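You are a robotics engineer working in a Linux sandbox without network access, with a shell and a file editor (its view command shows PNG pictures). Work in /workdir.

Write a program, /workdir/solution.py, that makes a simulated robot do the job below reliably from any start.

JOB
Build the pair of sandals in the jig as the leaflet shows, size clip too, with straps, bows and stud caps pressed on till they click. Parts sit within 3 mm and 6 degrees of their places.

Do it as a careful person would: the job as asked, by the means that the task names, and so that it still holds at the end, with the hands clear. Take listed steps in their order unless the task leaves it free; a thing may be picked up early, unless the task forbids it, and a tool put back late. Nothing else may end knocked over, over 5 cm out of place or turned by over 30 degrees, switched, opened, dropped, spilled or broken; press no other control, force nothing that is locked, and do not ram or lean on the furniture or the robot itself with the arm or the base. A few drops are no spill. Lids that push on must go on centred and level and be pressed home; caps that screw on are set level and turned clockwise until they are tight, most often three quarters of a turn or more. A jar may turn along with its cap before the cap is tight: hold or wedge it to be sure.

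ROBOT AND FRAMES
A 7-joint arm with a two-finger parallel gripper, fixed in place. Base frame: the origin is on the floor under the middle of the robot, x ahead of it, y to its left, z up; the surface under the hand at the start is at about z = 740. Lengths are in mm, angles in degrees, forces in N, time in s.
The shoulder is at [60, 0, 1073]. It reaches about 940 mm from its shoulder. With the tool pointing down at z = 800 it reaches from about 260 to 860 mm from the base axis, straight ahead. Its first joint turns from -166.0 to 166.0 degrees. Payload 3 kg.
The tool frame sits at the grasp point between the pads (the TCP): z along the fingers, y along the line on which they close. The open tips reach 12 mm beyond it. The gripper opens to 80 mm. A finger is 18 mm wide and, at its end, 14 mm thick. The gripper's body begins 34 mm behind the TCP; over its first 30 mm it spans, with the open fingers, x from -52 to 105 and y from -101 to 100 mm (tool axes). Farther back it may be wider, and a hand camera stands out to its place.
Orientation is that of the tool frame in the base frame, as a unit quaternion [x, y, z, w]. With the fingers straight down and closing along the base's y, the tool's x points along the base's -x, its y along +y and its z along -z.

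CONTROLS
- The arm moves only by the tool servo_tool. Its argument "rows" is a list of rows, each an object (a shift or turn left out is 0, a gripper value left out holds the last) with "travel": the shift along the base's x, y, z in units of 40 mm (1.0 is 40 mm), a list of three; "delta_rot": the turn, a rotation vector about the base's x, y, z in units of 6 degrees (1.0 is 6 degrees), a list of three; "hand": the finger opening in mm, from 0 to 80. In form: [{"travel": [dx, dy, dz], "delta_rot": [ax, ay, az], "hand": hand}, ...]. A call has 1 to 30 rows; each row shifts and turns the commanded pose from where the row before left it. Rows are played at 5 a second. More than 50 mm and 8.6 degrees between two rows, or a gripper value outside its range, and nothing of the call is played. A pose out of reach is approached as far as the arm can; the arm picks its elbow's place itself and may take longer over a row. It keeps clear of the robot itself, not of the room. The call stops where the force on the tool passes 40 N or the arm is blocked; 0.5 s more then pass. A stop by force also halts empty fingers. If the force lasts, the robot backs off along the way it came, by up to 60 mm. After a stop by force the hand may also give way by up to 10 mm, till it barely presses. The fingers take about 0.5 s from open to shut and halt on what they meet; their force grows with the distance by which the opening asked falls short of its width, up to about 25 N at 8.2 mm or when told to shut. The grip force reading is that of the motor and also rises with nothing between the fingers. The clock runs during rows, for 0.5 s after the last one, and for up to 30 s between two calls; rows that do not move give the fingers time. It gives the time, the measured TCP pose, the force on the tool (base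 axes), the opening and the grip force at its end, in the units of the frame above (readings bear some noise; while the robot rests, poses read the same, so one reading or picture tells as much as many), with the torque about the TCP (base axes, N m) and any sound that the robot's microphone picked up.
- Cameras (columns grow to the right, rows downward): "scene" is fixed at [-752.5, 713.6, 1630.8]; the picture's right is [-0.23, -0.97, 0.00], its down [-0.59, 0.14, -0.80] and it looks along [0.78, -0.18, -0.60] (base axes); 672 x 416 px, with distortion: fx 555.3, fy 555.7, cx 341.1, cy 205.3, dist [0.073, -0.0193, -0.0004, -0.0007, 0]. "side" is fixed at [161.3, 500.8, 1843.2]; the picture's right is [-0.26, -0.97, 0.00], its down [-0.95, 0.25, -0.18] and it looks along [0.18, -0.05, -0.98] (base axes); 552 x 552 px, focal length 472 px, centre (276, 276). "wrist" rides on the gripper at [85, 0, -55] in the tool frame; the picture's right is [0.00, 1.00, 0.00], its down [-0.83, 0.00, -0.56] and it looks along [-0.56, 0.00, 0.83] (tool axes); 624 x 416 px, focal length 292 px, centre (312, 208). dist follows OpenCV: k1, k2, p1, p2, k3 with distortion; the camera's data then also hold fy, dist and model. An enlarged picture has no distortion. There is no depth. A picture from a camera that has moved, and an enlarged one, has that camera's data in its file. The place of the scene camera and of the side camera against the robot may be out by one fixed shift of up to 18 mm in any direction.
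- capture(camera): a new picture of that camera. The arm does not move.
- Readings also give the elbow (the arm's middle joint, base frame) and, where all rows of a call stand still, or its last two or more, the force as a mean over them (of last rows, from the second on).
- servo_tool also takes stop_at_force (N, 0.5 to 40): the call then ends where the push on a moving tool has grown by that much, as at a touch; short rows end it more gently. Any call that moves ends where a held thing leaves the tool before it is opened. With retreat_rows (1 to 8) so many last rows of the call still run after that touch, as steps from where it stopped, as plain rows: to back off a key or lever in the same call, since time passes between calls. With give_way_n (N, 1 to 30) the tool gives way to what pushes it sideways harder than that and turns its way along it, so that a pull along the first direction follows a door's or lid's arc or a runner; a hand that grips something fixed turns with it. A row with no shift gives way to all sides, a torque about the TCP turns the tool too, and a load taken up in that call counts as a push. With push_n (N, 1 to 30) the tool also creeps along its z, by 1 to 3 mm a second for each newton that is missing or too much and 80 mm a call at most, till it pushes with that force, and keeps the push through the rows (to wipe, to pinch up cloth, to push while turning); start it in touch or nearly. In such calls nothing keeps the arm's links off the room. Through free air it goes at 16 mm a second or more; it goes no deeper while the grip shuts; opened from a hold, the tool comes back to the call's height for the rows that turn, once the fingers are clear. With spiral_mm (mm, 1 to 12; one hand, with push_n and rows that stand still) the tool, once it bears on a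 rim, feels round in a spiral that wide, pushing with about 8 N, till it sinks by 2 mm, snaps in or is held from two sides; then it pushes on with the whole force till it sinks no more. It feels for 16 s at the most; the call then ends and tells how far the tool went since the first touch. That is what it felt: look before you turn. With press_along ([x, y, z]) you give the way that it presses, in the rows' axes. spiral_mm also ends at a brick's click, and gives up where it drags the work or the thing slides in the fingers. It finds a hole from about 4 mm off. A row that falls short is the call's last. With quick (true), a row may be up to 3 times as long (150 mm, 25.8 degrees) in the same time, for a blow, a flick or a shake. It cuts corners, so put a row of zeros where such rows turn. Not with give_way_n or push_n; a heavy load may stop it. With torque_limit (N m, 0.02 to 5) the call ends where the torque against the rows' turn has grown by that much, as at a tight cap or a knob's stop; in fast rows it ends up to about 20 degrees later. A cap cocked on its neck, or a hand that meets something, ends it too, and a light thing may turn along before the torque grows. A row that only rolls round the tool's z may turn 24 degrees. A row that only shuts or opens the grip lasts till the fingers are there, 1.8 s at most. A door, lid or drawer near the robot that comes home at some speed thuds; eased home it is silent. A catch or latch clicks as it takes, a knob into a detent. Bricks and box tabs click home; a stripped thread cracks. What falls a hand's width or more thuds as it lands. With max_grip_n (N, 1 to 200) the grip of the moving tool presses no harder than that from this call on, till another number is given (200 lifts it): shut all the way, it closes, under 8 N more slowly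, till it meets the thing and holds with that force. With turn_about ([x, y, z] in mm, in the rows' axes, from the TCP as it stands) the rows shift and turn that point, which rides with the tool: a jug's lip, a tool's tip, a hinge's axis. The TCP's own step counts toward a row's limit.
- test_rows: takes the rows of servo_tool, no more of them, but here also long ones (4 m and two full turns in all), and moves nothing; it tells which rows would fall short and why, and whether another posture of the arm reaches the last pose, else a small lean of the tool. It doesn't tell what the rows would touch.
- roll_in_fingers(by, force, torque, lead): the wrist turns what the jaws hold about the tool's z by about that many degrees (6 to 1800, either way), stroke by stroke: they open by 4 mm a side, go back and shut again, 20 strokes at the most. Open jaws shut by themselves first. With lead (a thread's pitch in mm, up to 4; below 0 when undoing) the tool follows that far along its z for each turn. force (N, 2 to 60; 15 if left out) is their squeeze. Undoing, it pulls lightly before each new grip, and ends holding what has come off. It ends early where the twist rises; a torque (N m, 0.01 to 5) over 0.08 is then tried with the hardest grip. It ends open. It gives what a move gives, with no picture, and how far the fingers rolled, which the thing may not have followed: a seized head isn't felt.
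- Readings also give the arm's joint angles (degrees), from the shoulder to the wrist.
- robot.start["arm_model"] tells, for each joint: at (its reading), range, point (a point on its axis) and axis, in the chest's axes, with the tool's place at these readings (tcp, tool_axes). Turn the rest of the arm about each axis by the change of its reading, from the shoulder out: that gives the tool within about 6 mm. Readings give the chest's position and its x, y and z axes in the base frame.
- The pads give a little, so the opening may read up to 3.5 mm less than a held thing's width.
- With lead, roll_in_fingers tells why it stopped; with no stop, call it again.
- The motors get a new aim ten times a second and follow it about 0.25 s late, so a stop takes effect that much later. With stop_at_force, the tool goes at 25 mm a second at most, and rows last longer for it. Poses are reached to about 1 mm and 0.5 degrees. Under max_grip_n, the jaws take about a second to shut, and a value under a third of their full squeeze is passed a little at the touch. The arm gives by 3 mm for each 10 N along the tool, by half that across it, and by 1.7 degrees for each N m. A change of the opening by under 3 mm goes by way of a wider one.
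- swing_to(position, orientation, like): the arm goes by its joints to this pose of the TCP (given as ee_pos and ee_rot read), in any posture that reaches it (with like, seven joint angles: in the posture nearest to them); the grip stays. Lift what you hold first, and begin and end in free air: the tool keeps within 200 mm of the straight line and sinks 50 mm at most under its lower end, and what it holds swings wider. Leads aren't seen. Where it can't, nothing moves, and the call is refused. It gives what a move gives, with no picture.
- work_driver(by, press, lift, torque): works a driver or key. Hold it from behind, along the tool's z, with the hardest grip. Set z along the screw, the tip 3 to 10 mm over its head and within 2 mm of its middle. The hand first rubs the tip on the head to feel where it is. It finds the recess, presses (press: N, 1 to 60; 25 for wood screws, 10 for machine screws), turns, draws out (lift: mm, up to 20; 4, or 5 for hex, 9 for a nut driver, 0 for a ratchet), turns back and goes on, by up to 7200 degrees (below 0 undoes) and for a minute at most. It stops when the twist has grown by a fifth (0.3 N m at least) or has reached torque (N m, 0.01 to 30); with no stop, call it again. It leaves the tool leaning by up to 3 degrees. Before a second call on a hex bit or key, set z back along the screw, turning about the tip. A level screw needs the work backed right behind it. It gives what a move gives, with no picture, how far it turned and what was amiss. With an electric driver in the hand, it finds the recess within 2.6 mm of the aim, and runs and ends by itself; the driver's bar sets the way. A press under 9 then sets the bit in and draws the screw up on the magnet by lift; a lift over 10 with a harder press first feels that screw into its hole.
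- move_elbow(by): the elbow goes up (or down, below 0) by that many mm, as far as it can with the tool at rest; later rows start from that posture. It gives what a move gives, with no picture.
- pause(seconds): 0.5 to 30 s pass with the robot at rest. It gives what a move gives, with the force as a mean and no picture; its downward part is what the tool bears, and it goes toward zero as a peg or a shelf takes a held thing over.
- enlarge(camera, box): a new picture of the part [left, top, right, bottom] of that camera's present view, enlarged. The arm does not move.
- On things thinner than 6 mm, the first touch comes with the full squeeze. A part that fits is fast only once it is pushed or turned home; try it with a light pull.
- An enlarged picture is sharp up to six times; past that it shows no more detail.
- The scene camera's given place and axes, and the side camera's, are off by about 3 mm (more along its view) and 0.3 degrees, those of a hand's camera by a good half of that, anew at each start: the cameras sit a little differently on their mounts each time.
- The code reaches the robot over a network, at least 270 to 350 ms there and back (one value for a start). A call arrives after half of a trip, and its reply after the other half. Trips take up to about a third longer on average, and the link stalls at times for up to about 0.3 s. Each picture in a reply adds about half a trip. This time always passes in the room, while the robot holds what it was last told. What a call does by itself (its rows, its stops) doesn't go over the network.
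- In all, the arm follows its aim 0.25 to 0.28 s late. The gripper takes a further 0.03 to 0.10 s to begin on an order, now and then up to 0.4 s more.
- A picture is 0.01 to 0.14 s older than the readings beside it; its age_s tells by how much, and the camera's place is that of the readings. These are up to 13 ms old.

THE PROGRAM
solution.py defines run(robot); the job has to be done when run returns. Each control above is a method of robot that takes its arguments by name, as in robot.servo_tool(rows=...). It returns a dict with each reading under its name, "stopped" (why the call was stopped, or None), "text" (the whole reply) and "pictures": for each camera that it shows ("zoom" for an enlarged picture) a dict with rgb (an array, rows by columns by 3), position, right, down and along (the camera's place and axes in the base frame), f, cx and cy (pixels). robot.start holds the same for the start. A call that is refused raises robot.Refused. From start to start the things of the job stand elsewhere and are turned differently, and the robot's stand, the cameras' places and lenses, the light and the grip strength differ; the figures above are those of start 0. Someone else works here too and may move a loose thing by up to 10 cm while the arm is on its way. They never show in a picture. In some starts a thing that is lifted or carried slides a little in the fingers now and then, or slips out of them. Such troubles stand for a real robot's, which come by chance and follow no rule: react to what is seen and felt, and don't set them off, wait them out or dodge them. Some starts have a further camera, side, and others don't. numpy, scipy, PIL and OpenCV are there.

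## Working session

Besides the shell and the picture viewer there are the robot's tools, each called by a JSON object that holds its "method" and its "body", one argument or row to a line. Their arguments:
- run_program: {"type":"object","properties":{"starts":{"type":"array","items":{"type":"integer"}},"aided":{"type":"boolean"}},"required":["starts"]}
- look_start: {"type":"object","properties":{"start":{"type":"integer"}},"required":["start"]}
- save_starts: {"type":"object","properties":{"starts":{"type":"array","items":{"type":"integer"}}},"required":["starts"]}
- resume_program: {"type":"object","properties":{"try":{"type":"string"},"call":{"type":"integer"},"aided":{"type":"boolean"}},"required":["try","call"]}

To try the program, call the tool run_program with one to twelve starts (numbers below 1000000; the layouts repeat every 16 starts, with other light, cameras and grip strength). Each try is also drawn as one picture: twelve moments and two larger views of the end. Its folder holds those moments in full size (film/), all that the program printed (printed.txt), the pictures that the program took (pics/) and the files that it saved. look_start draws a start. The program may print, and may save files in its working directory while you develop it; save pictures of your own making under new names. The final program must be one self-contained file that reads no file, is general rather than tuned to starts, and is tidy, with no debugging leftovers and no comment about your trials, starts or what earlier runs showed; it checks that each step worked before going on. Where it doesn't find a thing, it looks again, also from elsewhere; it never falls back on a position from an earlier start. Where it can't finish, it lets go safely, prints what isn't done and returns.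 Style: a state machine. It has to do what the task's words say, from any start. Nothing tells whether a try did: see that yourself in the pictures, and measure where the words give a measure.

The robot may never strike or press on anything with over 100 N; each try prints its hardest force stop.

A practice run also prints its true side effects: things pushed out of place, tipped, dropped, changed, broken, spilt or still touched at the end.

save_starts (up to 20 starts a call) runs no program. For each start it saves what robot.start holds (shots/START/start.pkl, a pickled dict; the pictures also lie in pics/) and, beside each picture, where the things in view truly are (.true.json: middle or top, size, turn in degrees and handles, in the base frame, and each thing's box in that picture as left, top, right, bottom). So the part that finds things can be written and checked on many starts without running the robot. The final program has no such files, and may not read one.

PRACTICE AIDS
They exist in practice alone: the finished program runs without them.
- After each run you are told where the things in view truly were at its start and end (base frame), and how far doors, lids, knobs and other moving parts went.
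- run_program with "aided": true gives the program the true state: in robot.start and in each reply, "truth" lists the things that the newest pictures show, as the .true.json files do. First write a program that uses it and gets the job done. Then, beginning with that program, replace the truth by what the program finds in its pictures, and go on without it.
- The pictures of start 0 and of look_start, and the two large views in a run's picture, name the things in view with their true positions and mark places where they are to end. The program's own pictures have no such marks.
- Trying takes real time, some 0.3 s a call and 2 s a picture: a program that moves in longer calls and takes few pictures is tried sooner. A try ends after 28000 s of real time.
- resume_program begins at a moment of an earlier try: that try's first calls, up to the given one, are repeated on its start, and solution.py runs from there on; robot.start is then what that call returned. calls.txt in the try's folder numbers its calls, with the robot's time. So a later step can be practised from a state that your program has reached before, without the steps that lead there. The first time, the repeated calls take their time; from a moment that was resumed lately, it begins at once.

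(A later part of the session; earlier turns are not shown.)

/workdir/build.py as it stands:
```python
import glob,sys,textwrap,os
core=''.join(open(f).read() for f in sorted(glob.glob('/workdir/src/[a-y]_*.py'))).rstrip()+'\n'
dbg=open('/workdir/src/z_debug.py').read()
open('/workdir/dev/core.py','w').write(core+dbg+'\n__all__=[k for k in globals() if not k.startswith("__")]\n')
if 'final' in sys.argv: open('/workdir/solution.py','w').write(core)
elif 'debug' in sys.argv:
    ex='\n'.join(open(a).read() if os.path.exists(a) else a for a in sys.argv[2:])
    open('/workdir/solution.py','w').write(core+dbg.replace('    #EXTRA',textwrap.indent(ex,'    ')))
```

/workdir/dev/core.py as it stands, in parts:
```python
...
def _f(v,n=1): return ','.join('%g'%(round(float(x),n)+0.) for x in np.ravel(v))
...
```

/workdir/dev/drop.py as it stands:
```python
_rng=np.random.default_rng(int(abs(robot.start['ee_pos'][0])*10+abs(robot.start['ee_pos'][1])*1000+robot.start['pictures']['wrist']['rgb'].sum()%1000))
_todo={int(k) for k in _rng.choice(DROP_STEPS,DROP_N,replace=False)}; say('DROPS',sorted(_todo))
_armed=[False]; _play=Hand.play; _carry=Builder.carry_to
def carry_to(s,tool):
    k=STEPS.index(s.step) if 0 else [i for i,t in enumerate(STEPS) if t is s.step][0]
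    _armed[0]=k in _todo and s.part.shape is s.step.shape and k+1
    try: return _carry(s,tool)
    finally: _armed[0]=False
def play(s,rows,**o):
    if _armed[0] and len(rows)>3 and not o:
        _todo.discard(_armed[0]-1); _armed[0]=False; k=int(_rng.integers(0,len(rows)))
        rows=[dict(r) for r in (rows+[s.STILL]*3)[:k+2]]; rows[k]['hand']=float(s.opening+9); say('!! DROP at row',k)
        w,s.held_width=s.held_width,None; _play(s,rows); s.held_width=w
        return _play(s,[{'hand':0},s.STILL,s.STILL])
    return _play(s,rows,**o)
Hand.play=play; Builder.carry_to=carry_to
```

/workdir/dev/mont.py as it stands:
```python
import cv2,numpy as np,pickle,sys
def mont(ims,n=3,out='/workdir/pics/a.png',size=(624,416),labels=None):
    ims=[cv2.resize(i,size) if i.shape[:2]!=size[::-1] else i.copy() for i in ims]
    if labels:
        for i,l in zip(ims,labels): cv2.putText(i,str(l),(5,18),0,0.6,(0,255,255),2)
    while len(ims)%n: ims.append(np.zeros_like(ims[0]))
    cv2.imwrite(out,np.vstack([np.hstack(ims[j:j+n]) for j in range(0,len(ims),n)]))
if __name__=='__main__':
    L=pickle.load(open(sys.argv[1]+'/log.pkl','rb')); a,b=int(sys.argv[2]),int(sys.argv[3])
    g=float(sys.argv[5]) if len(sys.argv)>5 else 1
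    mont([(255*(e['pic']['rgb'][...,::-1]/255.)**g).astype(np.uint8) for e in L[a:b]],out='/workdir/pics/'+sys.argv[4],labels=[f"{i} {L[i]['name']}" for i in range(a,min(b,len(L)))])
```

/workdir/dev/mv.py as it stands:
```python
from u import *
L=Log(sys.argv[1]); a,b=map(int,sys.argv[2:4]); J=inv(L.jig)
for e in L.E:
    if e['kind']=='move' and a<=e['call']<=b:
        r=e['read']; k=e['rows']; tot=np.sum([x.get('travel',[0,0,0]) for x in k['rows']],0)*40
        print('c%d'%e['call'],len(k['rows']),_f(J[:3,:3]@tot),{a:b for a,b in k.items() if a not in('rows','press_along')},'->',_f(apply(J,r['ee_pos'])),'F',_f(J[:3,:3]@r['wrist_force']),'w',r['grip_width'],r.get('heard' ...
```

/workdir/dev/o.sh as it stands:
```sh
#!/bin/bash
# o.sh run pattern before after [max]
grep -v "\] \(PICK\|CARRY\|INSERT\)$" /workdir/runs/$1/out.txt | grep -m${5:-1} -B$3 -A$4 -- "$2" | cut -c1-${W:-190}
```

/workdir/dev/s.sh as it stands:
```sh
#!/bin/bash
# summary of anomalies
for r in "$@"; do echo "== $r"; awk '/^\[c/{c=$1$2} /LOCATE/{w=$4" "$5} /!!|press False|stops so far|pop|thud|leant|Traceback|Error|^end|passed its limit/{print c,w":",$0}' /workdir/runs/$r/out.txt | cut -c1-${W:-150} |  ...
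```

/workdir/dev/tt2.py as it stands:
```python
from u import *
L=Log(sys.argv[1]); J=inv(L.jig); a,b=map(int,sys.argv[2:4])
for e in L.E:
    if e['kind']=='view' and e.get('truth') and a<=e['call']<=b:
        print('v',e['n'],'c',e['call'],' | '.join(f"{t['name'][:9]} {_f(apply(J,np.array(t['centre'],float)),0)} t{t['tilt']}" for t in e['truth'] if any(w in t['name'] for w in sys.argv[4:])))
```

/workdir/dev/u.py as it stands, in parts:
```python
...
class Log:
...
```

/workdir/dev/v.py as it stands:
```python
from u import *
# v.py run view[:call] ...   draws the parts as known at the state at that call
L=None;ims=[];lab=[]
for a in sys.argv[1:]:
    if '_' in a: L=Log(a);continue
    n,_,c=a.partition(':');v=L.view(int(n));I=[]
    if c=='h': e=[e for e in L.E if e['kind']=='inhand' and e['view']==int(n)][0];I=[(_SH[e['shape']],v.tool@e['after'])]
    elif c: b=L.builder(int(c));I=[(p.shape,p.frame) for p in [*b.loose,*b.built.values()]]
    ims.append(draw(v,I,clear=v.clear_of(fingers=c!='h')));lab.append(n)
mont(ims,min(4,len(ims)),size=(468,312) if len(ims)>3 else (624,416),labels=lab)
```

```bash
cd /workdir; cp -r src src_028
cd dev; python3 mv.py 015_start15 178 189 | cut -c1-150; echo; python3 mv.py 015_start15 289 294| cut -c1-150; echo;  python3 mv.py 020_start29 132 137| cut -c1-150; python3 tt2.py 015_start15 290 300 foot | cut -c1-200;  python3 tt2.py 020_start29 134 142 outs | cut -c1-200; cd ..; W=130 N=12 dev/s.sh 028_start48 028_start49 028_start50 028_start51 028_start52 028_start53
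```

```text
c178 2 0.7,0.7,0 {} -> 260,-111.2,53.3 F 0.1,-0.7,1.1 w 59.8   M 0.01,0.01,-0.01 t 321.3
c180 5 0,0,-16 {'stop_at_force': 6} -> 260,-112,35.8 F 0.1,-0.4,-0.1 w 59.8   M -0.02,-0.01,0.01 t 323.8
c181 3 0,0,-2 {'stop_at_force': 5} -> 259,-111.6,33.7 F -0.6,-0.1,-0.4 w 59.8   M 0.01,-0.02,0.02 t 325.4
c182 3 0,0,0 {} -> 259,-111.5,33.6 F -1.1,0.6,0.3 w 49.3   M -0.01,-0.01,-0.01 t 327.1
c183 7 0,0,16 {'stop_at_force': 14} -> 258.8,-111.7,49.7 F -0.1,-0.1,0.2 w 49.3   M -0.02,0.01,-0.03 t 329.4
c186 12 -211.7,95.6,11.9 {} -> 47.3,-16.9,62.3 F 0.8,0,-0.3 w 49.5   M 0.02,-0.01,0.03 t 334.0
c189 12 212.5,-94.9,-14.9 {} -> 47.3,-16.7,62.5 F 0.1,-0.4,0.9 w 0.1  STOP M 0,0,0.01 t 336.7

c289 5 0,0,-3 {'stop_at_force': 5} -> -47.9,-14.3,44.7 F -0.1,-0.5,-0.8 w 59.8   M -0.02,0.02,0.01 t 522.0
c290 3 0,0,0 {} -> -48.7,-14.4,44.5 F -2.3,0.9,0.4 w 49.9   M 0,0.03,-0.04 t 523.7
c291 7 0,0,16 {'stop_at_force': 14} -> -48.2,-14.3,59.4 F 0.1,-0.6,0.5 w 49.9   M -0.03,0.01,-0.01 t 526.0
c294 6 -2.1,2.1,1 {} -> -50.1,-12.2,61.4 F -0.6,-0.1,-0.2 w 0.0  STOP M -0.04,0.01,0.02 t 529.4

c132 3 0,0,-1 {'stop_at_force': 5} -> -163.2,-97.3,36.5 F -0.1,0.1,-0.4 w 59.9   M -0.01,-0.01,-0.01 t 252.8
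c133 3 0,0,0 {} -> -163.1,-97.2,36.4 F 0.2,-0.4,0 w 49.4   M 0.05,-0.02,0 t 254.5
c134 7 0,0,16 {'stop_at_force': 14} -> -163.5,-96.7,51.4 F -0.2,0.5,-1.3 w 49.4   M -0.06,0.02,0.01 t 256.8
c137 10 211.4,78.5,21 {} -> 47.4,-18.5,71.9 F 0.4,-1.1,0.5 w 0.1  STOP M 0,-0.01,0.02 t 261.6
v 89 c 292 pink foot -47,-1,49 t0 | pink foot -351,-113,22 t0
v 90 c 298 pink foot -47,-2,38 t9 | pink foot -351,-113,22 t0
v 91 c 300 pink foot -47,-2,38 t9 | pink foot -351,-113,22 t0
v 41 c 135 rubber ou -49,-1,24 t0 | rubber ou -165,-79,47 t0
v 42 c 141 rubber ou -49,-1,24 t0 | rubber ou 42,-1,26 t5
== 028_start48
[c65v25] left outsole: !! DROP at row 3
[c65v25] left outsole: !! carry: the part slipped from the fingers
[c147v50] right outsole: !! The right outsole is not in its place.
[c200v64] left midsole: !! DROP at row 2
[c200v64] left midsole: !! carry: the part slipped from the fingers
[c244v79] left midsole: !! carry: the part slipped from the fingers
[c275v93] left midsole: !! There is no way to grip the midsole as it lies.
[c281v96] left midsole: !! There is no way to grip the midsole as it lies.
[c323v108] left midsole: !! There is no way to grip the midsole as it lies.
[c329v111] left midsole: !! There is no way to grip the midsole as it lies.
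[c335v114] left midsole: !! There is no way to grip the midsole as it lies.
[c341v117] left midsole: !! There is no way to grip the midsole as it lies.
== 028_start49
[c105v33] left outsole: !! The left outsole is not in its place.
[c160v47] right outsole: !! DROP at row 3
[c160v47] right outsole: !! carry: the part slipped from the fingers
[c192v61] right outsole: !! There is no way to grip the outsole as it lies.
[c198v64] right outsole: !! There is no way to grip the outsole as it lies.
[c204v67] right outsole: !! There is no way to grip the outsole as it lies.
[c210v70] right outsole: !! There is no way to grip the outsole as it lies.
[c216v73] right outsole: !! There is no way to grip the outsole as it lies.
[c222v76] right outsole: !! There is no way to grip the outsole as it lies.
[c228v79] right outsole: !! There is no way to grip the outsole as it lies.
[c234v82] right outsole: !! There is no way to grip the outsole as it lies.
[c240v85] right outsole: !! There is no way to grip the outsole as it lies.
== 028_start50
[c223v65] right footbed: !! DROP at row 6
[c223v65] right footbed: !! carry: the part slipped from the fingers
[c374v108] right toe: !! DROP at row 5
[c374v108] right toe: !! lay_down: the part slipped from the fingers
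[c401v119] right toe: !! The toe strap is not where it was seen.
[c427v132] right toe: !! The heel strap is not where it was seen.
[c459v148] right toe: !! The instep strap is not where it was seen.
[c485v161] right toe: !! The heel strap is not where it was seen.
[c517v177] right toe: !! There is no way to grip the toe strap as it lies.
[c521v179] right toe: !! There is no way to grip the toe strap as it lies.
[c521v179] right toe: !! The heel strap is not where it was seen.
[c547v192] right toe: !! The toe strap is not where it was seen.
== 028_start51
[c94v33] right outsole: !! DROP at row 1
[c94v33] right outsole: !! carry: the part slipped from the fingers
[c168v56] left midsole: !! DROP at row 9
[c168v56] left midsole: !! carry: the part slipped from the fingers
[c355v109] left toe: !! DROP at row 3
[c355v109] left toe: !! carry: the part slipped from the fingers
[c462v140] left instep: !! DROP at row 7
[c462v140] left instep: !! carry: the part slipped from the fingers
[c488v151] left instep: !! The instep strap is not where it was seen.
[c514v164] left instep: !! The instep strap is not where it was seen.
[c540v177] left instep: !! The instep strap is not where it was seen.
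[c572v193] left instep: !! The heel strap is not where it was seen.
== 028_start52
[c61v25] left outsole: !! DROP at row 6
[c61v25] left outsole: !! carry: the part slipped from the fingers
[c137v48] right outsole: !! DROP at row 1
[c137v48] right outsole: !! carry: the part slipped from the fingers
[c250v79] right midsole: !! DROP at row 5
[c250v79] right midsole: !! carry: the part slipped from the fingers
[c324v102] left footbed: !! DROP at row 3
[c324v102] left footbed: !! carry: the part slipped from the fingers
[c356v116] left footbed: !! There is no way to grip the footbed as it lies.
[c363v119] left footbed: !! There is no way to grip the footbed as it lies.
[c375v125] left footbed: !! There is no way to grip the footbed as it lies.
[c381v128] left footbed: !! There is no way to grip the footbed as it lies.
== 028_start53
[c229v65] right footbed: !! DROP at row 5
[c229v65] right footbed: !! carry: the part slipped from the fingers
[c323v95] left toe:     c330 {'heard': 'pop'} F 0.4,-0.2,0.9 w 63.8
[c369v105] right toe:     c375 {'heard': 'pop'} F 0.5,-0.4,-0.1 w 63.4
[c381v108] right toe:     c390 {'heard': 'pop'} F 0.7,-0.5,0.6 w 37.0
[c472v125] right instep:     c476 {'heard': 'pop, snap'} F 1.6,1,1.2 w 44.3
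[c522v135] left heel: !! DROP at row 17
[c522v135] left heel: !! lay_down: the part slipped from the fingers
[c721v182] right bow: !! DROP at row 7
[c721v182] right bow: !! carry: the part slipped from the fingers
[c754v196] right bow: !! There is no way to grip the bow as it lies.
[c760v199] right bow: !! There is no way to grip the bow as it lies.
```

```bash
cd /workdir && W=150 dev/o.sh 028_start48 "DROP at row 3" 1 48; cd dev; python3 v.py 028_start48 79 80 93 94 028_start49 61 62 028_start52 116 117
```

```text
  grip cost 7 spin 90 pad -1,11 lean 5 strain 1  1s
!! DROP at row 3
!! carry: the part slipped from the fingers
[c69 v26] RECOVER
[c70 v26] SURVEY
  outsL(183,-64,31) outsR(-186,-83,32) midsR(280,-87,26) midsL(-275,-85,26) footR(-365,-87,22) footL(369,-96,23) heel(338,236,8)t49 heel(-91,153,7)t49
[c91 v36] LOCATE left outsole | outsole try 3 121s
  -> outsL 184.2,-61.2,20.1/-20.3,0,0.1  outsL:0.85 outsR:0.54 
  grip cost 7 spin 90 pad -1,11 lean 5 strain 1  1s
  press True 0-0 aim -0.1,-0.2,7.2/-0.1,0.1,0.1 end 0,-0.6,-0.1/-0.1,0.1,0.1
[c116 v42] VERIFY
  seen outsL 0.86 -0.2,-0.5,0.1/0,-0.4,0.1
[c121 v44] LOCATE right outsole | outsole try 0 152s
  -> outsR -185.1,-80.6,19.9/1.1,0.1,0.1  outsL:0.50 outsR:0.81 
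  grip cost 6 spin 90 pad -1,11 lean 5 strain 0  1s
  v49 in hand 0.74/0.86 moved 1.3,-0.1,0.6/-0.1,-0.2,0.1 w 49.6 
  press True 0-0 aim 0.4,0.4,6.9/-0.2,-0.1,0.2 end -0.1,1,0.6/0.1,-0.2,0.2
[c147 v50] VERIFY
!! The right outsole is not in its place.
  seen outsR 0.87 -0.6,2.6,1.7/0.9,0,0.6
[c152 v52] LOCATE right outsole | outsole try 1 181s
  -> outsR 47.3,5.1,13.6/0.6,0.8,0  outsL:0.56 outsR:0.84 
  grip cost 6 spin 90 pad -1,11 lean 4 strain 0  1s
  press True 0-0 aim 0.3,0.3,6.4/0.1,-0.1,0.1 end -0.8,0.3,0.1/0,-0.3,0
[c178 v58] VERIFY
  seen outsR 0.86 -1,0.6,-0.2/0.1,-0.3,0
[c183 v60] LOCATE left midsole | midsole try 0 211s
  -> midsL -275.5,-82.5,20/1.2,0,0  midsL:0.82 midsR:0.74 
  grip cost 1 spin 90 pad 0,6 lean 5 strain 0  1s
!! DROP at row 2
!! carry: the part slipped from the fingers
[c204 v65] RECOVER
[c205 v65] SURVEY
  midsL(-276,-82,26) midsR(280,-86,26) footR(-366,-87,22) footL(370,-96,23) heel(-91,153,8)t49 toe (-259,236,23) toe (190,145,22) inst(-257,70,34) ins
[c226 v75] LOCATE left midsole | midsole try 2 268s
  -> midsL -275.8,-79.3,19.7/-1.1,0,0  midsL:0.78 midsR:0.70 
  grip cost 1 spin 90 pad 0,6 lean 5 strain 0  1s
    c247 {'stopped in row 9': 'the held thing left the tool; the commanded pose is now the measured one'} F 1.6,-0.9,-0.7 w 0.0
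!! carry: the part slipped from the fingers
[c247 v80] RECOVER
[c248 v80] SURVEY
  midsR(280,-87,26) midsL(-247,-61,22)t16 footR(-365,-87,22) footL(370,-96,23) heel(-91,153,8)t49 toe (-259,235,23) toe (190,145,22) inst(-257,70,34) 
[c269 v90] LOCATE left midsole | midsole try 4 332s
  -> midsL -249.1,-58.3,15.7/2.2,0.3,16  midsL:0.73 midsR:0.66 
  grip None VIA 0s
!! There is no way to grip the midsole as it lies.
[c275 v93] LOCATE left midsole | midsole try 5 345s
  -> midsL -248.7,-58.2,15.8/2.3,0.3,15.9  midsL:0.72 midsR:0.66 
  grip None VIA 0s
!! There is no way to grip the midsole as it lies.
```

View /workdir/pics/a.png

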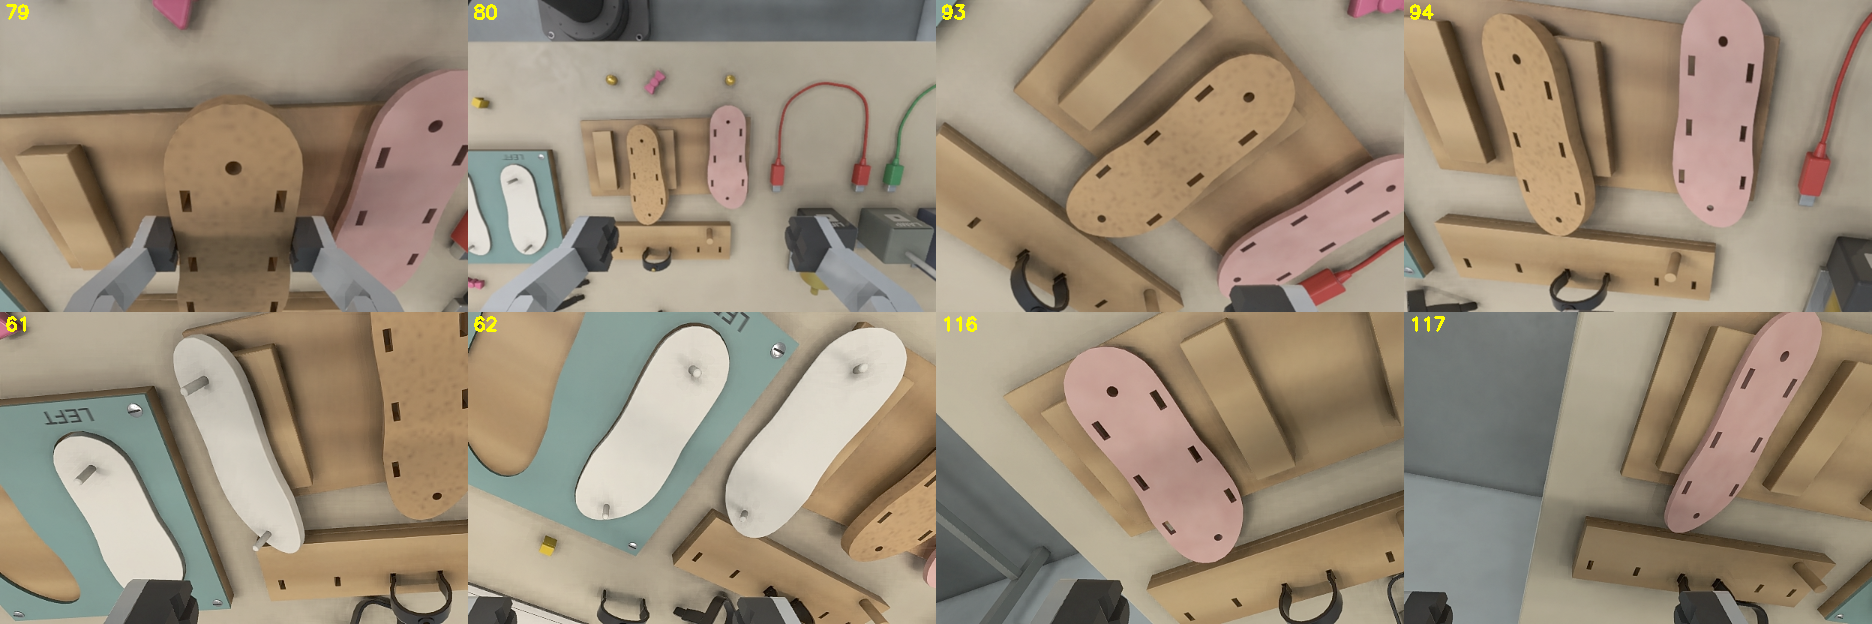

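```bash
cd /workdir && cat src/b_vision.py
```

```text
# ---------------------------------------------------------------- pictures

CAMERA = pose((85, 0, -55), np.array([(0, 1, 0), unit(np.array([-125., 0, -85])), unit(np.array([-85., 0, 125]))]).T)


class Eye:
    """What is learnt about the hand camera: how it sits on its mount, and how the table looks to it."""

    def __init__(self):
        self.mount = np.eye(4)
        self.table_colour = None


class View:
    """One picture of the hand camera."""

    def __init__(self, picture, eye, opening):
        self.rgb, self.eye, self.opening, self.focal = picture['rgb'], eye, opening, picture['f']
        self.size = np.array(self.rgb.shape[1::-1])
        self.middle = np.array([picture['cx'], picture['cy']]) - .5
        self.given = pose(picture['position'], np.array([picture[k] for k in ('right', 'down', 'along')]).T)
        self.tool = self.given @ inv(CAMERA)
        self.layers = {}

    @property
    def camera(self):
        return self.given @ self.eye.mount

    def project(self, points):
        camera = self.camera
        local = (points - camera[:3, 3]) @ camera[:3, :3]
        return local[..., :2] / np.maximum(local[..., 2:], 5) * self.focal + self.middle

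    def grain(self, point):
        """Millimetres for each pixel at a point."""
        camera = self.camera
        return max((point - camera[:3, 3]) @ camera[:3, 2], 20) / self.focal

    def on_level(self, pixels, z):
        """Where the rays through the pixels meet a level plane."""
        camera = self.camera
        rays = np.insert((np.asarray(pixels, float) - self.middle) / self.focal, 2, 1, axis=-1) @ camera[:3, :3].T
        return camera[:3, 3] + rays * (z - camera[2, 3]) / np.minimum(rays[..., 2:], -.05)

    def cover(self, solids):
        """The mask of what the solids hide."""
        mask, to_camera = np.zeros(self.rgb.shape[:2], np.uint8), inv(self.camera)
        for solid in solids:
            local = apply(to_camera, solid)
            ahead = local[:, 2] > 10
            if not ahead.all():
                front, back = local[ahead][:, None], local[~ahead]
                cuts = front + (back - front) * (front[..., 2:] - 10) / (front - back)[..., 2:]
                local = np.vstack([local[ahead], *cuts])
            if len(local):
                pixels = np.round((local[:, :2] / local[:, 2:] * self.focal + self.middle) * 16)
                cv2.fillConvexPoly(mask, cv2.convexHull(pixels.astype(np.int32)), 1, shift=4)
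        return mask

    def clear_of(self, solids=(), fingers=True):
        """The mask of where neither the fingers nor the solids are in the way."""
        hand = [apply(self.tool, solid) for solid in finger_solids(self.opening)] if fingers else []
        mask = 1 - cv2.dilate(self.cover(hand + list(solids)), np.ones((7, 7), np.uint8))
        mask[:3], mask[-3:], mask[:, :3], mask[:, -3:] = 0, 0, 0, 0
        return mask

    def layer(self, name):
        """A picture that is worked out from this one: the likeness to a colour, or one of its sources."""
        if name not in self.layers:
            self.layers[name] = self.make_layer(name)
        return self.layers[name]

    def make_layer(self, name):
        if name == 'open':
            return self.clear_of()
        if name == 'balanced':
            return cv2.GaussianBlur((self.rgb / self.eye.table_colour).astype(np.float32), (0, 0), .7) + .05
        red, green, blue = cv2.split(self.layer('balanced'))
        if name == 'lightness':
            return np.log(red + green)
        a, b = np.log(red / green), np.log(blue / green)
        margins = {
            'table': lambda: [(.11 - abs(b - a + .01)) / .03, (.07 - abs(a + b)) / .03, (green - .5) / .1],
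            'teal': lambda: [(-.17 - a) / .05, (-.09 - a - b) / .05, (b + .08) / .05, (green - .45) / .1],
            'white': lambda: [(b - a - .1 * green + .025) / .03, (a + .16) / .03, (green - .45) / .1,
                              (.1 - a - b) / .04],
            'cork': lambda: [(a - b - .2) / .08, (.16 - abs(1.4 * a + b)) / .06],
            'rose': lambda: [(a + b - .11) / .05, (a - .05) / .04, (.42 - a) / .08],
            'magenta': lambda: [(a + b - .5) / .12, (b - .08) / .06],
            'gold': lambda: [(-.22 - b - 1.6 * a) / .1, (a + .12) / .05],
            'black': lambda: [(.43 + .5 * np.clip(b - a, -.4, .1) + 2 * np.clip(b - a - .1, 0, .2) - green) / .08,
                              (red + blue - 2 * green + .06) / .03],
        }[name]()
        margin = np.minimum.reduce(margins)
        if name == 'black':
            thin_lines = cv2.morphologyEx(self.layer('lightness'), cv2.MORPH_BLACKHAT, np.ones((7, 7), np.uint8))
            margin = np.maximum(margin, (thin_lines - .3) / .1)
        return np.clip(.5 + .5 * margin, 0, 1)

    def spots(self, colour, grain):
        """The mask of a colour, less the areas that are too broad for a part of that colour."""
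        def disc(size):
            return cv2.getStructuringElement(cv2.MORPH_RECT, (int(size / grain) | 1,) * 2)

        if colour == 'pit':
            dark = cv2.morphologyEx(self.layer('lightness'), cv2.MORPH_BLACKHAT, disc(9)) > .4
            _, labels, stats, _ = cv2.connectedComponentsWithStats(dark.astype(np.uint8))
            small = (stats[:, 2:4].max(1) * grain < 18) & (stats[:, 4] * grain ** 2 > 6)
            return (small[labels] & dark).astype(np.uint8)
        mask = (self.layer(colour) > .5).astype(np.uint8)
        broad = cv2.morphologyEx(mask, cv2.MORPH_OPEN, disc(30 if colour in ('black', 'gold') else 200),
                                 borderType=cv2.BORDER_CONSTANT, borderValue=0)
        return mask & (1 - cv2.dilate(broad, disc(6)))


def sample(image, pixels, smooth=True):
    """The values of an image at pixel places of any shape; zero outside it."""
    flat = pixels.reshape(-1, 2).astype(np.float32)
    padded = np.resize(flat, (len(flat) // 512 + 1, 512, 2))
    values = cv2.remap(image, padded, None, cv2.INTER_LINEAR if smooth else cv2.INTER_NEAREST)
    return values.reshape((-1,) + image.shape[2:])[:len(flat)].reshape(pixels.shape[:-1] + image.shape[2:])


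# ---------------------------------------------------------------- fitting outlines

SHINY = ('gold', 'magenta')
Edges = namedtuple('Edges', 'points normals offsets found trust')
Match = namedtuple('Match', 'score shape frame')


def dots_along(view, starts, ends, outward, count):
    """Evenly spaced points on edges, their pixels, their outward normals in the picture and their edge's number."""
    first, last = view.project(starts), view.project(ends)
    length = norm(last - first, axis=1) + 1e-9
    total = np.cumsum(length)
    spacing = max(1.5, length.sum() / count)
    at = np.arange(spacing / 2, length.sum(), spacing)
    edge = np.searchsorted(total, at).clip(0, len(total) - 1)
    points = ends[edge] + (starts - ends)[edge] * ((total[edge] - at) / length[edge])[:, None]
    pixels = view.project(points)
    normals = unit(last - first)[edge, ::-1] * (1, -1)
    normals *= np.sign(dot(normals, view.project(points + .1 * outward[edge]) - pixels))[:, None]
    return points, pixels, normals, edge


def find_edges(view, pixels, normals, reach, colour, sheen):
    """How far along each normal the colour ends, and whether it does. It may pale over a breadth of sheen pixels."""
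    step = max(.5, reach / 14)
    lag = int(round(2 / step)) or 1
    count = int(reach / step) + 1
    along = np.arange(-count - lag, count + lag + 1) * step
    places = pixels[:, None] + normals[:, None] * along[:, None]
    layer = view.layer('lightness' if colour == 'pit' else colour)
    likeness = [sample(layer, places - normals[:, None] * inward) for inward in np.linspace(0, sheen, 4 if sheen else 1)]
    drop = np.clip(np.max(likeness, 0)[:, :-2 * lag] - likeness[0][:, 2 * lag:], 0, .6)
    tint = sample(view.layer('balanced'), places) + 1e-3
    tint = tint / tint.sum(-1, keepdims=True) if colour in SHINY else tint ** 2
    slope = norm(ndimage.gaussian_filter1d(tint, max(.7 / step, .6), axis=1, order=1), axis=-1)[:, lag:-lag]
    along = along[lag:-lag]
    strength = drop * slope
    best = (strength ** .5 * np.exp(-.7 * (along / reach) ** 2))[:, 1:-1].argmax(1) + 1
    before, peak, after = (strength[np.arange(len(best)), best + k] for k in (-1, 0, 1))
    between = np.clip(.5 * (before - after) / np.minimum(before - 2 * peak + after, -1e-9), -1, 1)
    return along[best] + step * between, drop[np.arange(len(best)), best] > .25


def trace(shape, frame, view, clear, reach):
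    """Compares a shape's outline, and the rims on its top, with a picture."""
    eye = apply(inv(frame), view.camera[:3, 3])
    sight = unit(eye - shape.creases[:, 0])
    facing = dot(shape.creases[:, 2:], sight[:, None])
    outline = facing[:, 0] * facing[:, 1] < 0
    if len(shape.brinks):
        outline &= shape.creases[:, :2, 2].min(1) > 0
    brinks = shape.brinks[dot(shape.brinks[:, 2], unit(eye - shape.brinks[:, 0])) > .1]
    rims = shape.rims[unit(eye - shape.rims[:, 0]) @ shape.rim_face > .2]
    creases, squareness = shape.creases[outline], facing[outline].max(1)
    glossy = np.clip((squareness - .15) / .2, .1, 1) if shape.colour == 'black' else np.ones(len(creases))
    groups = [(creases, unit(creases[:, 2] + creases[:, 3]), glossy, shape.colour, True),
              (rims, rims[:, 2], np.full(len(rims), 1.5), shape.rim_colour, False),
              (brinks, brinks[:, 2], np.full(len(brinks), .4), 'pit', False)]
    grain = view.grain(shape.middle(frame))
    reach = max(2., reach / grain)
    parts = [Edges(np.zeros((0, 3)), np.zeros((0, 2)), np.zeros(0), np.zeros(0, bool), np.zeros(0))]
    for edges, outward, trust, colour, is_outline in groups:
        if not len(edges):
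            continue
        points, pixels, normals, edge = dots_along(view, apply(frame, edges[:, 0]), apply(frame, edges[:, 1]),
                                                   outward @ frame[:3, :3].T, 200 + 20 * len(shape.solids))
        keep = sample(clear, pixels, False) > 0
        if is_outline and keep.any():
            body = view.cover(shape.placed(frame))
            keep &= (sample(body, pixels + 1.6 * normals, False) | sample(body, pixels + 3 * normals, False)) == 0
        if keep.any():
            offsets, found = find_edges(view, pixels[keep], normals[keep], reach, colour, 2.4 / grain * (colour in SHINY))
            parts.append(Edges(points[keep], normals[keep], offsets, found, trust[edge[keep]]))
    return Edges(*map(np.concatenate, zip(*parts)))


def edge_slopes(view, edges, pivot):
    """How each edge point moves along its normal, in pixels, for a shift and for a turn about the pivot."""
    camera = view.camera
    local = (edges.points - camera[:3, 3]) @ camera[:3, :3]
    depth = local[:, 2:]
    slope = np.c_[edges.normals, -dot(edges.normals, local[:, :2] / depth)] * view.focal / depth @ camera[:3, :3].T
    return np.c_[slope, np.radians(np.cross(edges.points - pivot, slope))]


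def robust_step(slopes, misses, weights, scale, stiffness, gone):
    """One least-squares step that discounts outliers and is drawn back toward the start."""
    step = np.zeros(slopes.shape[1])
    for widening in (2, 1, 1):
        w = weights / (1 + ((misses - slopes @ step) / (scale * widening)) ** 2)
        step = np.linalg.solve(slopes.T * w @ slopes + np.diag(stiffness), slopes.T @ (w * misses) - stiffness * gone)
    return step


def refine(shape, frame, views, spread, reach=4., clear=None, axes=np.eye(3)):
    """Fits a pose to pictures. spread is how far it may be off, along and about the given axes."""
    clear = clear or [view.layer('open') for view in views]
    stiffness, gone = 1 / np.square(np.array(spread, float)), np.zeros(6)
    both = np.kron(np.eye(2), axes)
    score = 0.
    for span in [*reach * .6 ** np.arange(max(1, np.log(reach / .7) / .51)), .8, .8]:
        pivot, rows = shape.middle(frame), []
        for view, mask in zip(views, clear):
            edges, grain = trace(shape, frame, view, mask, span), view.grain(pivot)
            noise = np.full(len(edges.trust), .12 + .3 * grain)
            share = edges.trust * min(1, 40 / max(len(noise), 1))
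            rows.append((edge_slopes(view, edges, pivot) @ both * grain, edges.offsets * grain, edges.found, share, noise))
        slopes, misses, found, share, noise = map(np.concatenate, zip(*rows))
        if found.sum() < 8:
            return Match(0., shape, frame)
        step = robust_step(slopes, misses, found * share / noise ** 2, np.maximum(noise, span / 4), stiffness, gone)
        gone += step
        move = both @ step
        frame = pose(move[:3]) @ about(pivot, turn(*move[3:])) @ frame
        agrees = found * np.exp(-.5 * ((misses - slopes @ step) / (2 * noise)) ** 2)
        score = agrees @ share / (share.sum() + 2)
    return Match(score, shape, frame)


def shading(match, views):
    """How well the faces that are turned up are the bright ones in the pictures, from -1 to 1."""
    shape, agreement = match.shape, []
    for view in views:
        eye = apply(inv(match.frame), view.camera[:3, 3])
        rays = shape.fine_skin - eye
        nearest, upness = np.full(len(rays), np.inf), np.zeros(len(rays))
        for planes in shape.planes:
            closing = rays @ planes[:, :3].T
            reach = -(planes[:, :3] @ eye + planes[:, 3]) / closing
            enters, leaves = np.where(closing < 0, reach, 0), np.where(closing > 0, reach, np.inf)
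            hit = enters.max(1) < np.minimum(leaves.min(1), nearest)
            nearest[hit], upness[hit] = enters[hit].max(1), planes[enters[hit].argmax(1), :3] @ match.frame[2, :3]
        lightness = sample(view.layer('lightness'), view.project(apply(match.frame, shape.fine_skin)))
        agreement.append(unit(upness - upness.mean()) @ unit(lightness - lightness.mean()))
    return np.mean(agreement)


def calibrate(eye, jig, views):
    """Fits the jig's pose and the camera's place on its mount to pictures of the jig."""
    stiffness = 1 / np.square([30, 30, 30, .2, .2, 10, 4, 4, 4, .5, .5, .5])
    gone = np.zeros(12)
    for span in (8, 5, 3, 2, 1, 1, 1):
        rows = []
        for view in views:
            edges, grain = trace(JIG, jig, view, view.layer('open'), span), view.grain(jig[:3, 3])
            camera = view.camera
            own = -edge_slopes(view, edges, camera[:3, 3]) @ np.kron(np.eye(2), camera[:3, :3])
            slopes = np.c_[edge_slopes(view, edges, jig[:3, 3]), own] * grain
            rows.append((slopes, edges.offsets * grain, edges.found / (.15 + .3 * grain) ** 2))
        step = robust_step(*map(np.concatenate, zip(*rows)), span / 4, stiffness, gone)
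        gone += step
        jig = pose(step[:3]) @ about(jig[:3, 3], turn(*step[3:6])) @ jig
        eye.mount = eye.mount @ pose(step[6:9]) @ turn(*step[9:])
    return jig


# ---------------------------------------------------------------- finding things

LEVEL = (20, 20, 4, .2, .2, 30)
FREE = (20, 20, 10, 20, 20, 30)


def find_jig(view, table):
    """The best match for the jig in one picture, or None."""
    mask = cv2.morphologyEx((view.layer('teal') > .5).astype(np.uint8), cv2.MORPH_OPEN, np.ones((3, 3), np.uint8))
    matches = []
    for contour in cv2.findContours(mask, cv2.RETR_EXTERNAL, cv2.CHAIN_APPROX_SIMPLE)[0]:
        plan = view.on_level(contour[:, 0], table + JIG_TOP)[:, :2]
        (x, y), sides, angle = cv2.minAreaRect(plan.astype(np.float32))
        if min(sides) > .7 * JIG_HALF and 1.3 * JIG_HALF < max(sides) < 3 * JIG_HALF:
            matches += [refine(JIG, shift(x, y, table) @ turn(z=angle + quarter), [view], (30, 30, 20, .1, .1, 10), 10)
                        for quarter in range(0, 360, 90)]
    return max(matches, key=lambda match: match.score, default=None)


class Search:
    """Looks for parts in a set of pictures, in whatever way they lie."""

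    def __init__(self, views, bench, known=()):
        self.views, self.bench, self.table, self.known = views, bench, bench.table, known
        self.masks, self.fields, self.clears = {}, {}, {}

    def clear(self, view):
        if view not in self.clears:
            self.clears[view] = view.clear_of([*self.known, *self.bench.screens])
        return self.clears[view]

    def mask(self, view, colour):
        if (view, colour) not in self.masks:
            grain = view.grain(view.on_level(view.size / 2, self.table + 20))
            self.masks[view, colour] = view.spots(colour, grain) & self.clear(view)
        return self.masks[view, colour]

    def field(self, view, colour):
        """For each pixel: how far the colour is, that distance's slopes, and whether the pixel is in the clear."""
        if (view, colour) not in self.fields:
            clear = self.clear(view)
            gap = cv2.distanceTransform(clear & (1 - self.mask(view, colour)), cv2.DIST_L2, 5)
            down, right = np.gradient(cv2.GaussianBlur(gap, (0, 0), 1))
            self.fields[view, colour] = np.dstack([gap, right, down, clear])
        return self.fields[view, colour]

    def seeing(self, point):
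        views = [view for view in self.views if sample(self.clear(view), view.project(point), False)]
        return sorted(views, key=lambda view: norm(view.camera[:3, 3] - point))[:4]

    def seeds(self, shape):
        """Places where the pictures agree on a patch of the shape's colour and size, the strongest first."""
        bench = self.bench
        x, y = bench.x[::2, ::2], bench.y[::2, ::2]
        pitted = len(shape.probes) > 1
        blur = .35 * shape.radius / (2 * bench.CELL)
        lifts = (10, 28) if shape.side else (6, 22, 40) if shape.small else (22, 40)
        places = np.array([apply(bench.jig, np.dstack([x, y, np.full_like(x, lift)])) for lift in lifts])
        shown, seen = np.zeros((2,) + places.shape[:3], np.float32)
        for view in self.views:
            pixels = view.project(places)
            mask = self.mask(view, shape.colour) & bench.backdrop(view)
            shown += sample(widen(mask, 2) & self.mask(view, 'pit') if pitted else mask, pixels, False)
            seen += sample(self.clear(view), pixels, False)
        share = shown / np.maximum(seen, 1) * bench.usable[::2, ::2] * (abs(x) < bench.WORK_HALF)
        patch = np.array([cv2.GaussianBlur(level, (0, 0), 1.2 if pitted else blur) for level in share])
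        if pitted:
            patch = self.pattern_of(np.tanh(patch / .08), shape.probes[-1][1][::4] - shape.centre)
        level, patch = patch.argmax(0), patch.max(0)
        peaks = (patch == ndimage.maximum_filter(patch, int(2 * blur) | 3)) & (patch > (.5 if pitted else .1))
        rows, columns = np.nonzero(peaks)
        order = np.argsort(-patch[rows, columns])[:24]
        return places[level[rows, columns], rows, columns][order]

    def pattern_of(self, levels, points):
        """For each cell, how well the plans show all the points round it, in their best turn."""
        best = np.zeros_like(levels)
        for turned in apply(turn(z=np.arange(0, 360, 10)), points):
            cells = np.round(turned[:, 1::-1] / (2 * self.bench.CELL)).astype(int)
            best = np.maximum(best, sum(np.roll(levels, -cell, (1, 2)) for cell in cells) / len(cells))
        return best

    def draw_in(self, shape, frames, views, spread):
        """Pulls many guesses at once into the shape's colour; gives them and how far off they remain."""
        stiffness = 1 / np.square(np.array(spread, float))
        for slack in (12, 8, 6, 4, 3, 2, 2, 1.5, 1.5):
            pivots = shape.middle(frames)
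            matrix, pull = np.tile(np.diag(stiffness + .02), (len(frames), 1, 1)), np.zeros((len(frames), 6))
            cost, count = np.full(len(frames), 12.), np.full(len(frames), 3.)
            for colour, probes in shape.probes:
                points = apply(frames, probes)
                for view in views:
                    camera = view.camera
                    pixels = view.project(points)
                    field = sample(self.field(view, colour), pixels)
                    gap = field[..., 0] * view.grain(pivots.mean(0))
                    slope = np.dstack([field[..., 1:3], -dot(field[..., 1:3], pixels - view.middle) / view.focal])
                    slope = slope @ camera[:3, :3].T
                    slope = np.dstack([slope, np.radians(np.cross(points - pivots[:, None], slope))])
                    weighted = np.swapaxes(slope / (1 + (gap[..., None] / slack) ** 2), 1, 2)
                    matrix += weighted @ slope
                    pull -= (weighted @ gap[..., None])[..., 0]
                    cost += np.minimum(gap, 4).sum(1)
                    count += field[..., 3].sum(1)
            step = np.linalg.solve(matrix, pull[..., None])[..., 0]
            step[:, 3:5] *= spread[3] > 1
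            frames = pose(step[:, :3]) @ about(pivots, turn(*step[:, 3:].T)) @ frames
        return frames, cost / count + np.maximum(self.table - 3 - shape.bottom(frames), 0) * .1

    def guesses(self, shape, seed):
        """The shape in each of its ways to rest, turned all round, at a seed."""
        frames = []
        for rest in shape.rests:
            upright = abs(rest[2, 2]) > .99
            turns = np.arange(0, 360 / (len(shape.twins) if upright else 1), 30 if shape.small else 20)
            turned = turn(z=turns) @ rest
            turned = pose(seed - shape.middle(turned)) @ turned
            frames.append(shift(z=np.maximum(self.table - shape.bottom(turned), 0)) @ turned)
        return np.concatenate(frames)

    def match(self, shape, seed, tries):
        """The pose of the shape, near a seed, that fits the pictures best."""
        best, views = Match(0., shape, np.eye(4)), self.seeing(seed)
        if not views:
            return best
        clear = [self.clear(view) for view in views]
        frames = self.guesses(shape, seed)
        for spread, handicap in ((LEVEL, 0), (FREE, .12 if shape.small else .04)):
            frames, costs = self.draw_in(shape, frames, views, spread)
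            costs += np.linspace(0, .05, len(costs))
            tried = []
            for k in np.argsort(costs):
                if len(tried) == tries or costs[k] > min(2.2, costs.min() + .5):
                    break
                if all(shape.apart(frames[k], other)[1] > 14 for other in tried):
                    tried.append(frames[k])
                    found = refine(shape, frames[k], views, spread, 3, clear)
                    score = found.score - handicap - self.unrest(found)
                    if shape.colour == 'gold' and score > .2:
                        score += .4 * (shading(found, views) - .4)
                    if score > best.score:
                        best = found._replace(score=score)
        return best

    def unrest(self, match):
        """A handicap for a match that is sunk into the table or, if it is small, hovers."""
        lift = match.shape.bottom(match.frame) - self.table
        gap = abs(lift - np.array([0, JIG_TOP, self.bench.RACK_TOP])).min() if match.shape.small else -lift
        slack = .7 + min(view.grain(match.frame[:3, 3]) for view in self.views)
        return 1 if lift < -4 else .08 * np.clip(gap - slack, 0, 2)

    def find(self, shapes, tries):
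        """Matches for shapes of one colour all over the bench, the best first, no two in one place."""
        matches = [self.match(shape, seed, tries) for seed in self.seeds(shapes[0]) for shape in shapes]
        kept = []
        for match in sorted(matches, key=lambda match: -match.score):
            if match.score > .3 and not any(overlap(match, other) for other in kept):
                kept.append(match)
        return kept


def overlap(one, other):
    """Whether two matches claim the same thing."""
    gap = norm(one.shape.middle(one.frame) - other.shape.middle(other.frame))
    return gap < min(.45 * (one.shape.radius + other.shape.radius), 30)
```

```bash
cd /workdir/dev; python3 - <<'E'
from u import *
L=Log('028_start48')
for e in L.E:
    if e['kind']=='move' and e['call'] in(244,247): print(e['read']['clock'],[ _f(np.array(r['travel'])*40,0) for r in e['rows']['rows']],e['read']['stopped'])
E
python3 tt2.py 028_start50 375 385 'toe' | tail -2| cut -c1-200; python3 tt2.py 028_start51 462 480 'instep' | tail -1| cut -c1-200; python3 tt2.py 028_start53 750 756 'bow' | tail -1| cut -c1-200; cd ..; grep -A3 "SURVEY" runs/028_start50/out.txt | tail -32 | grep -v "^--\|SURVEY" | cut -c1-230 | head -18;  grep -A3 "SURVEY" runs/028_start51/out.txt | grep -v "^--\|SURVEY" | cut -c1-230 | sed -n 13,24p; W=150 dev/o.sh 028_start53 "no way" 4 1; cd dev; python3 v.py 028_start50 177 178 028_start51 151 152 028_start53 196 197
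```

```text
451.5 ['0,0,3', '0,0,2', '0,0,3', '0,0,3', '0,0,2', '0,0,3', '0,0,0'] None
455.3 ['0,0,20', '0,0,0', '31,-8,0', '30,-10,0', '29,-11,0', '28,-12,0', '27,-14,0', '26,-15,0', '25,-17,0', '23,-17,0', '0,0,0'] stopped in row 9: the held thing left the tool; the commanded pose is now the measured one
v 109 c 383 toe strap -46,34,44 t0 | toe strap 226,200,11 t102
v 110 c 385 toe strap -46,34,44 t0 | toe strap 226,200,11 t102
v 146 c 480 instep st -212,20,39 t142 | instep st 267,82,34 t0
v 196 c 756 pink bow -47,36,68 t0 | pink bow 28,-124,5 t0
[c427 v132] LOCATE right toe strap | heel strap try 4 605s
!! The heel strap is not where it was seen.
  heel(-245,145,8)t49 inst(-257,74,35) inst(248,51,33) inst(170,209,19)t65 bow(48,-183,5) bow(-113,-129,5) stud(-16,188,8)t90 stud(-92,-204,5)t90 stud(121,-96,5) 
[c453 v145] LOCATE right toe strap | instep strap try 6 654s
  -> inst 248.4,51,5.4/-178.9,0,-0.1  toe :0.27 inst:0.61 heel:0.19 
  heel(-245,145,8)t49 inst(248,51,33) inst(-257,74,35) heel(159,212,28)t90 bow(49,-183,6) bow(-113,-129,5) stud(-16,189,6)t90 stud(-92,-204,4)t90 stud(121,-96,5) 
[c485 v161] LOCATE right toe strap | heel strap try 9 709s
!! The heel strap is not where it was seen.
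  heel(-245,145,8)t49 toe (225,201,11)t102 inst(248,51,33) inst(-257,75,34) heel(152,203,34)t121 bow(49,-183,6) bow(-113,-129,5) stud(-16,189,7)t90 stud(-92,-204,4)t90 stud(121,-96,5) 
[c511 v174] LOCATE right toe strap | toe strap try 11 761s
  -> toe  236,219.3,15.6/161.4,77.4,168.3  toe :0.67 inst:0.23 heel:0.38 
  heel(-245,145,8)t49 inst(-257,74,34) inst(248,51,33) toe (45,-62,24)t89 heel(159,189,31)t153 bow(49,-183,6) bow(-113,-129,5) stud(-16,189,8)t90 stud(-92,-205,5)t90 stud(121,-96,5) 
[c547 v192] LOCATE right toe strap | toe strap try 15 825s
!! The toe strap is not where it was seen.
  heel(-245,145,8)t49 inst(248,51,33) inst(-257,74,35) toe (-54,30,42)t115 toe (-53,-60,24)t95 bow(-113,-129,5) bow(49,-183,6) stud(-16,189,7)t90 stud(-92,-204,4)t90 stud(121,-96,5) 
[c573 v205] LOCATE right toe strap | toe strap try 17 873s
!! The toe strap is not where it was seen.
  heel(-245,145,8)t49 inst(248,51,33) inst(-257,74,34) heel(-78,49,22)t90 heel(155,196,42)t123 bow(49,-183,6) bow(-113,-129,5) stud(-16,188,7)t90 stud(-92,-205,5) stud(121,-96,5) 
  heel(141,150,7)t49 heel(-213,85,8)t49 inst(269,82,34) inst(-212,19,39)t143 bow(15,-192,6) bow(83,-172,6) size(188,-185,8) stud(-58,-146,6) stud(-45,-187,5)t90 
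[c488 v151] LOCATE left instep strap | instep strap try 2 730s
!! The instep strap is not where it was seen.
  heel(141,149,7)t49 heel(-213,85,8)t49 inst(269,82,34) inst(-212,19,39)t145 bow(15,-192,6) bow(83,-172,6) size(188,-185,8) stud(-46,-187,5)t90 stud(-58,-146,6) 
[c514 v164] LOCATE left instep strap | instep strap try 4 781s
!! The instep strap is not where it was seen.
  heel(141,149,7)t49 heel(-213,85,8)t49 inst(269,82,34) inst(139,192,20)t48 bow(15,-192,6) bow(83,-172,6) size(188,-185,7) stud(-58,-146,6) stud(-46,-187,5)t90 
[c540 v177] LOCATE left instep strap | instep strap try 6 832s
!! The instep strap is not where it was seen.
  heel(141,149,7)t49 heel(-213,85,8)t49 inst(269,82,34) toe (-58,37,31)t29 bow(15,-192,6) bow(83,-172,6) size(188,-185,7) stud(-45,-187,5)t90 stud(-58,-146,6) 
[c566 v190] LOCATE left instep strap | toe strap try 8 883s
  -> heel -46.4,0.6,102.3/174.7,0.1,179.9  toe :0.45 inst:0.33 heel:0.46 TRUTH d=-70.3,167.8,-69.1 yaw 134.0 tilt 49
  bow(29,-123,6) size(-9,115,6) stud(23,-173,6) stud(281,-203,6) 
[c747 v193] LOCATE right bow | bow try 2 1144s
  -> bow 28.7,-123.2,0.1/-30.4,-0.1,0  bow:0.91 
  grip None VIA 0s
!! There is no way to grip the bow as it lies.
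[c754 v196] LOCATE right bow | bow try 3 1157s
```

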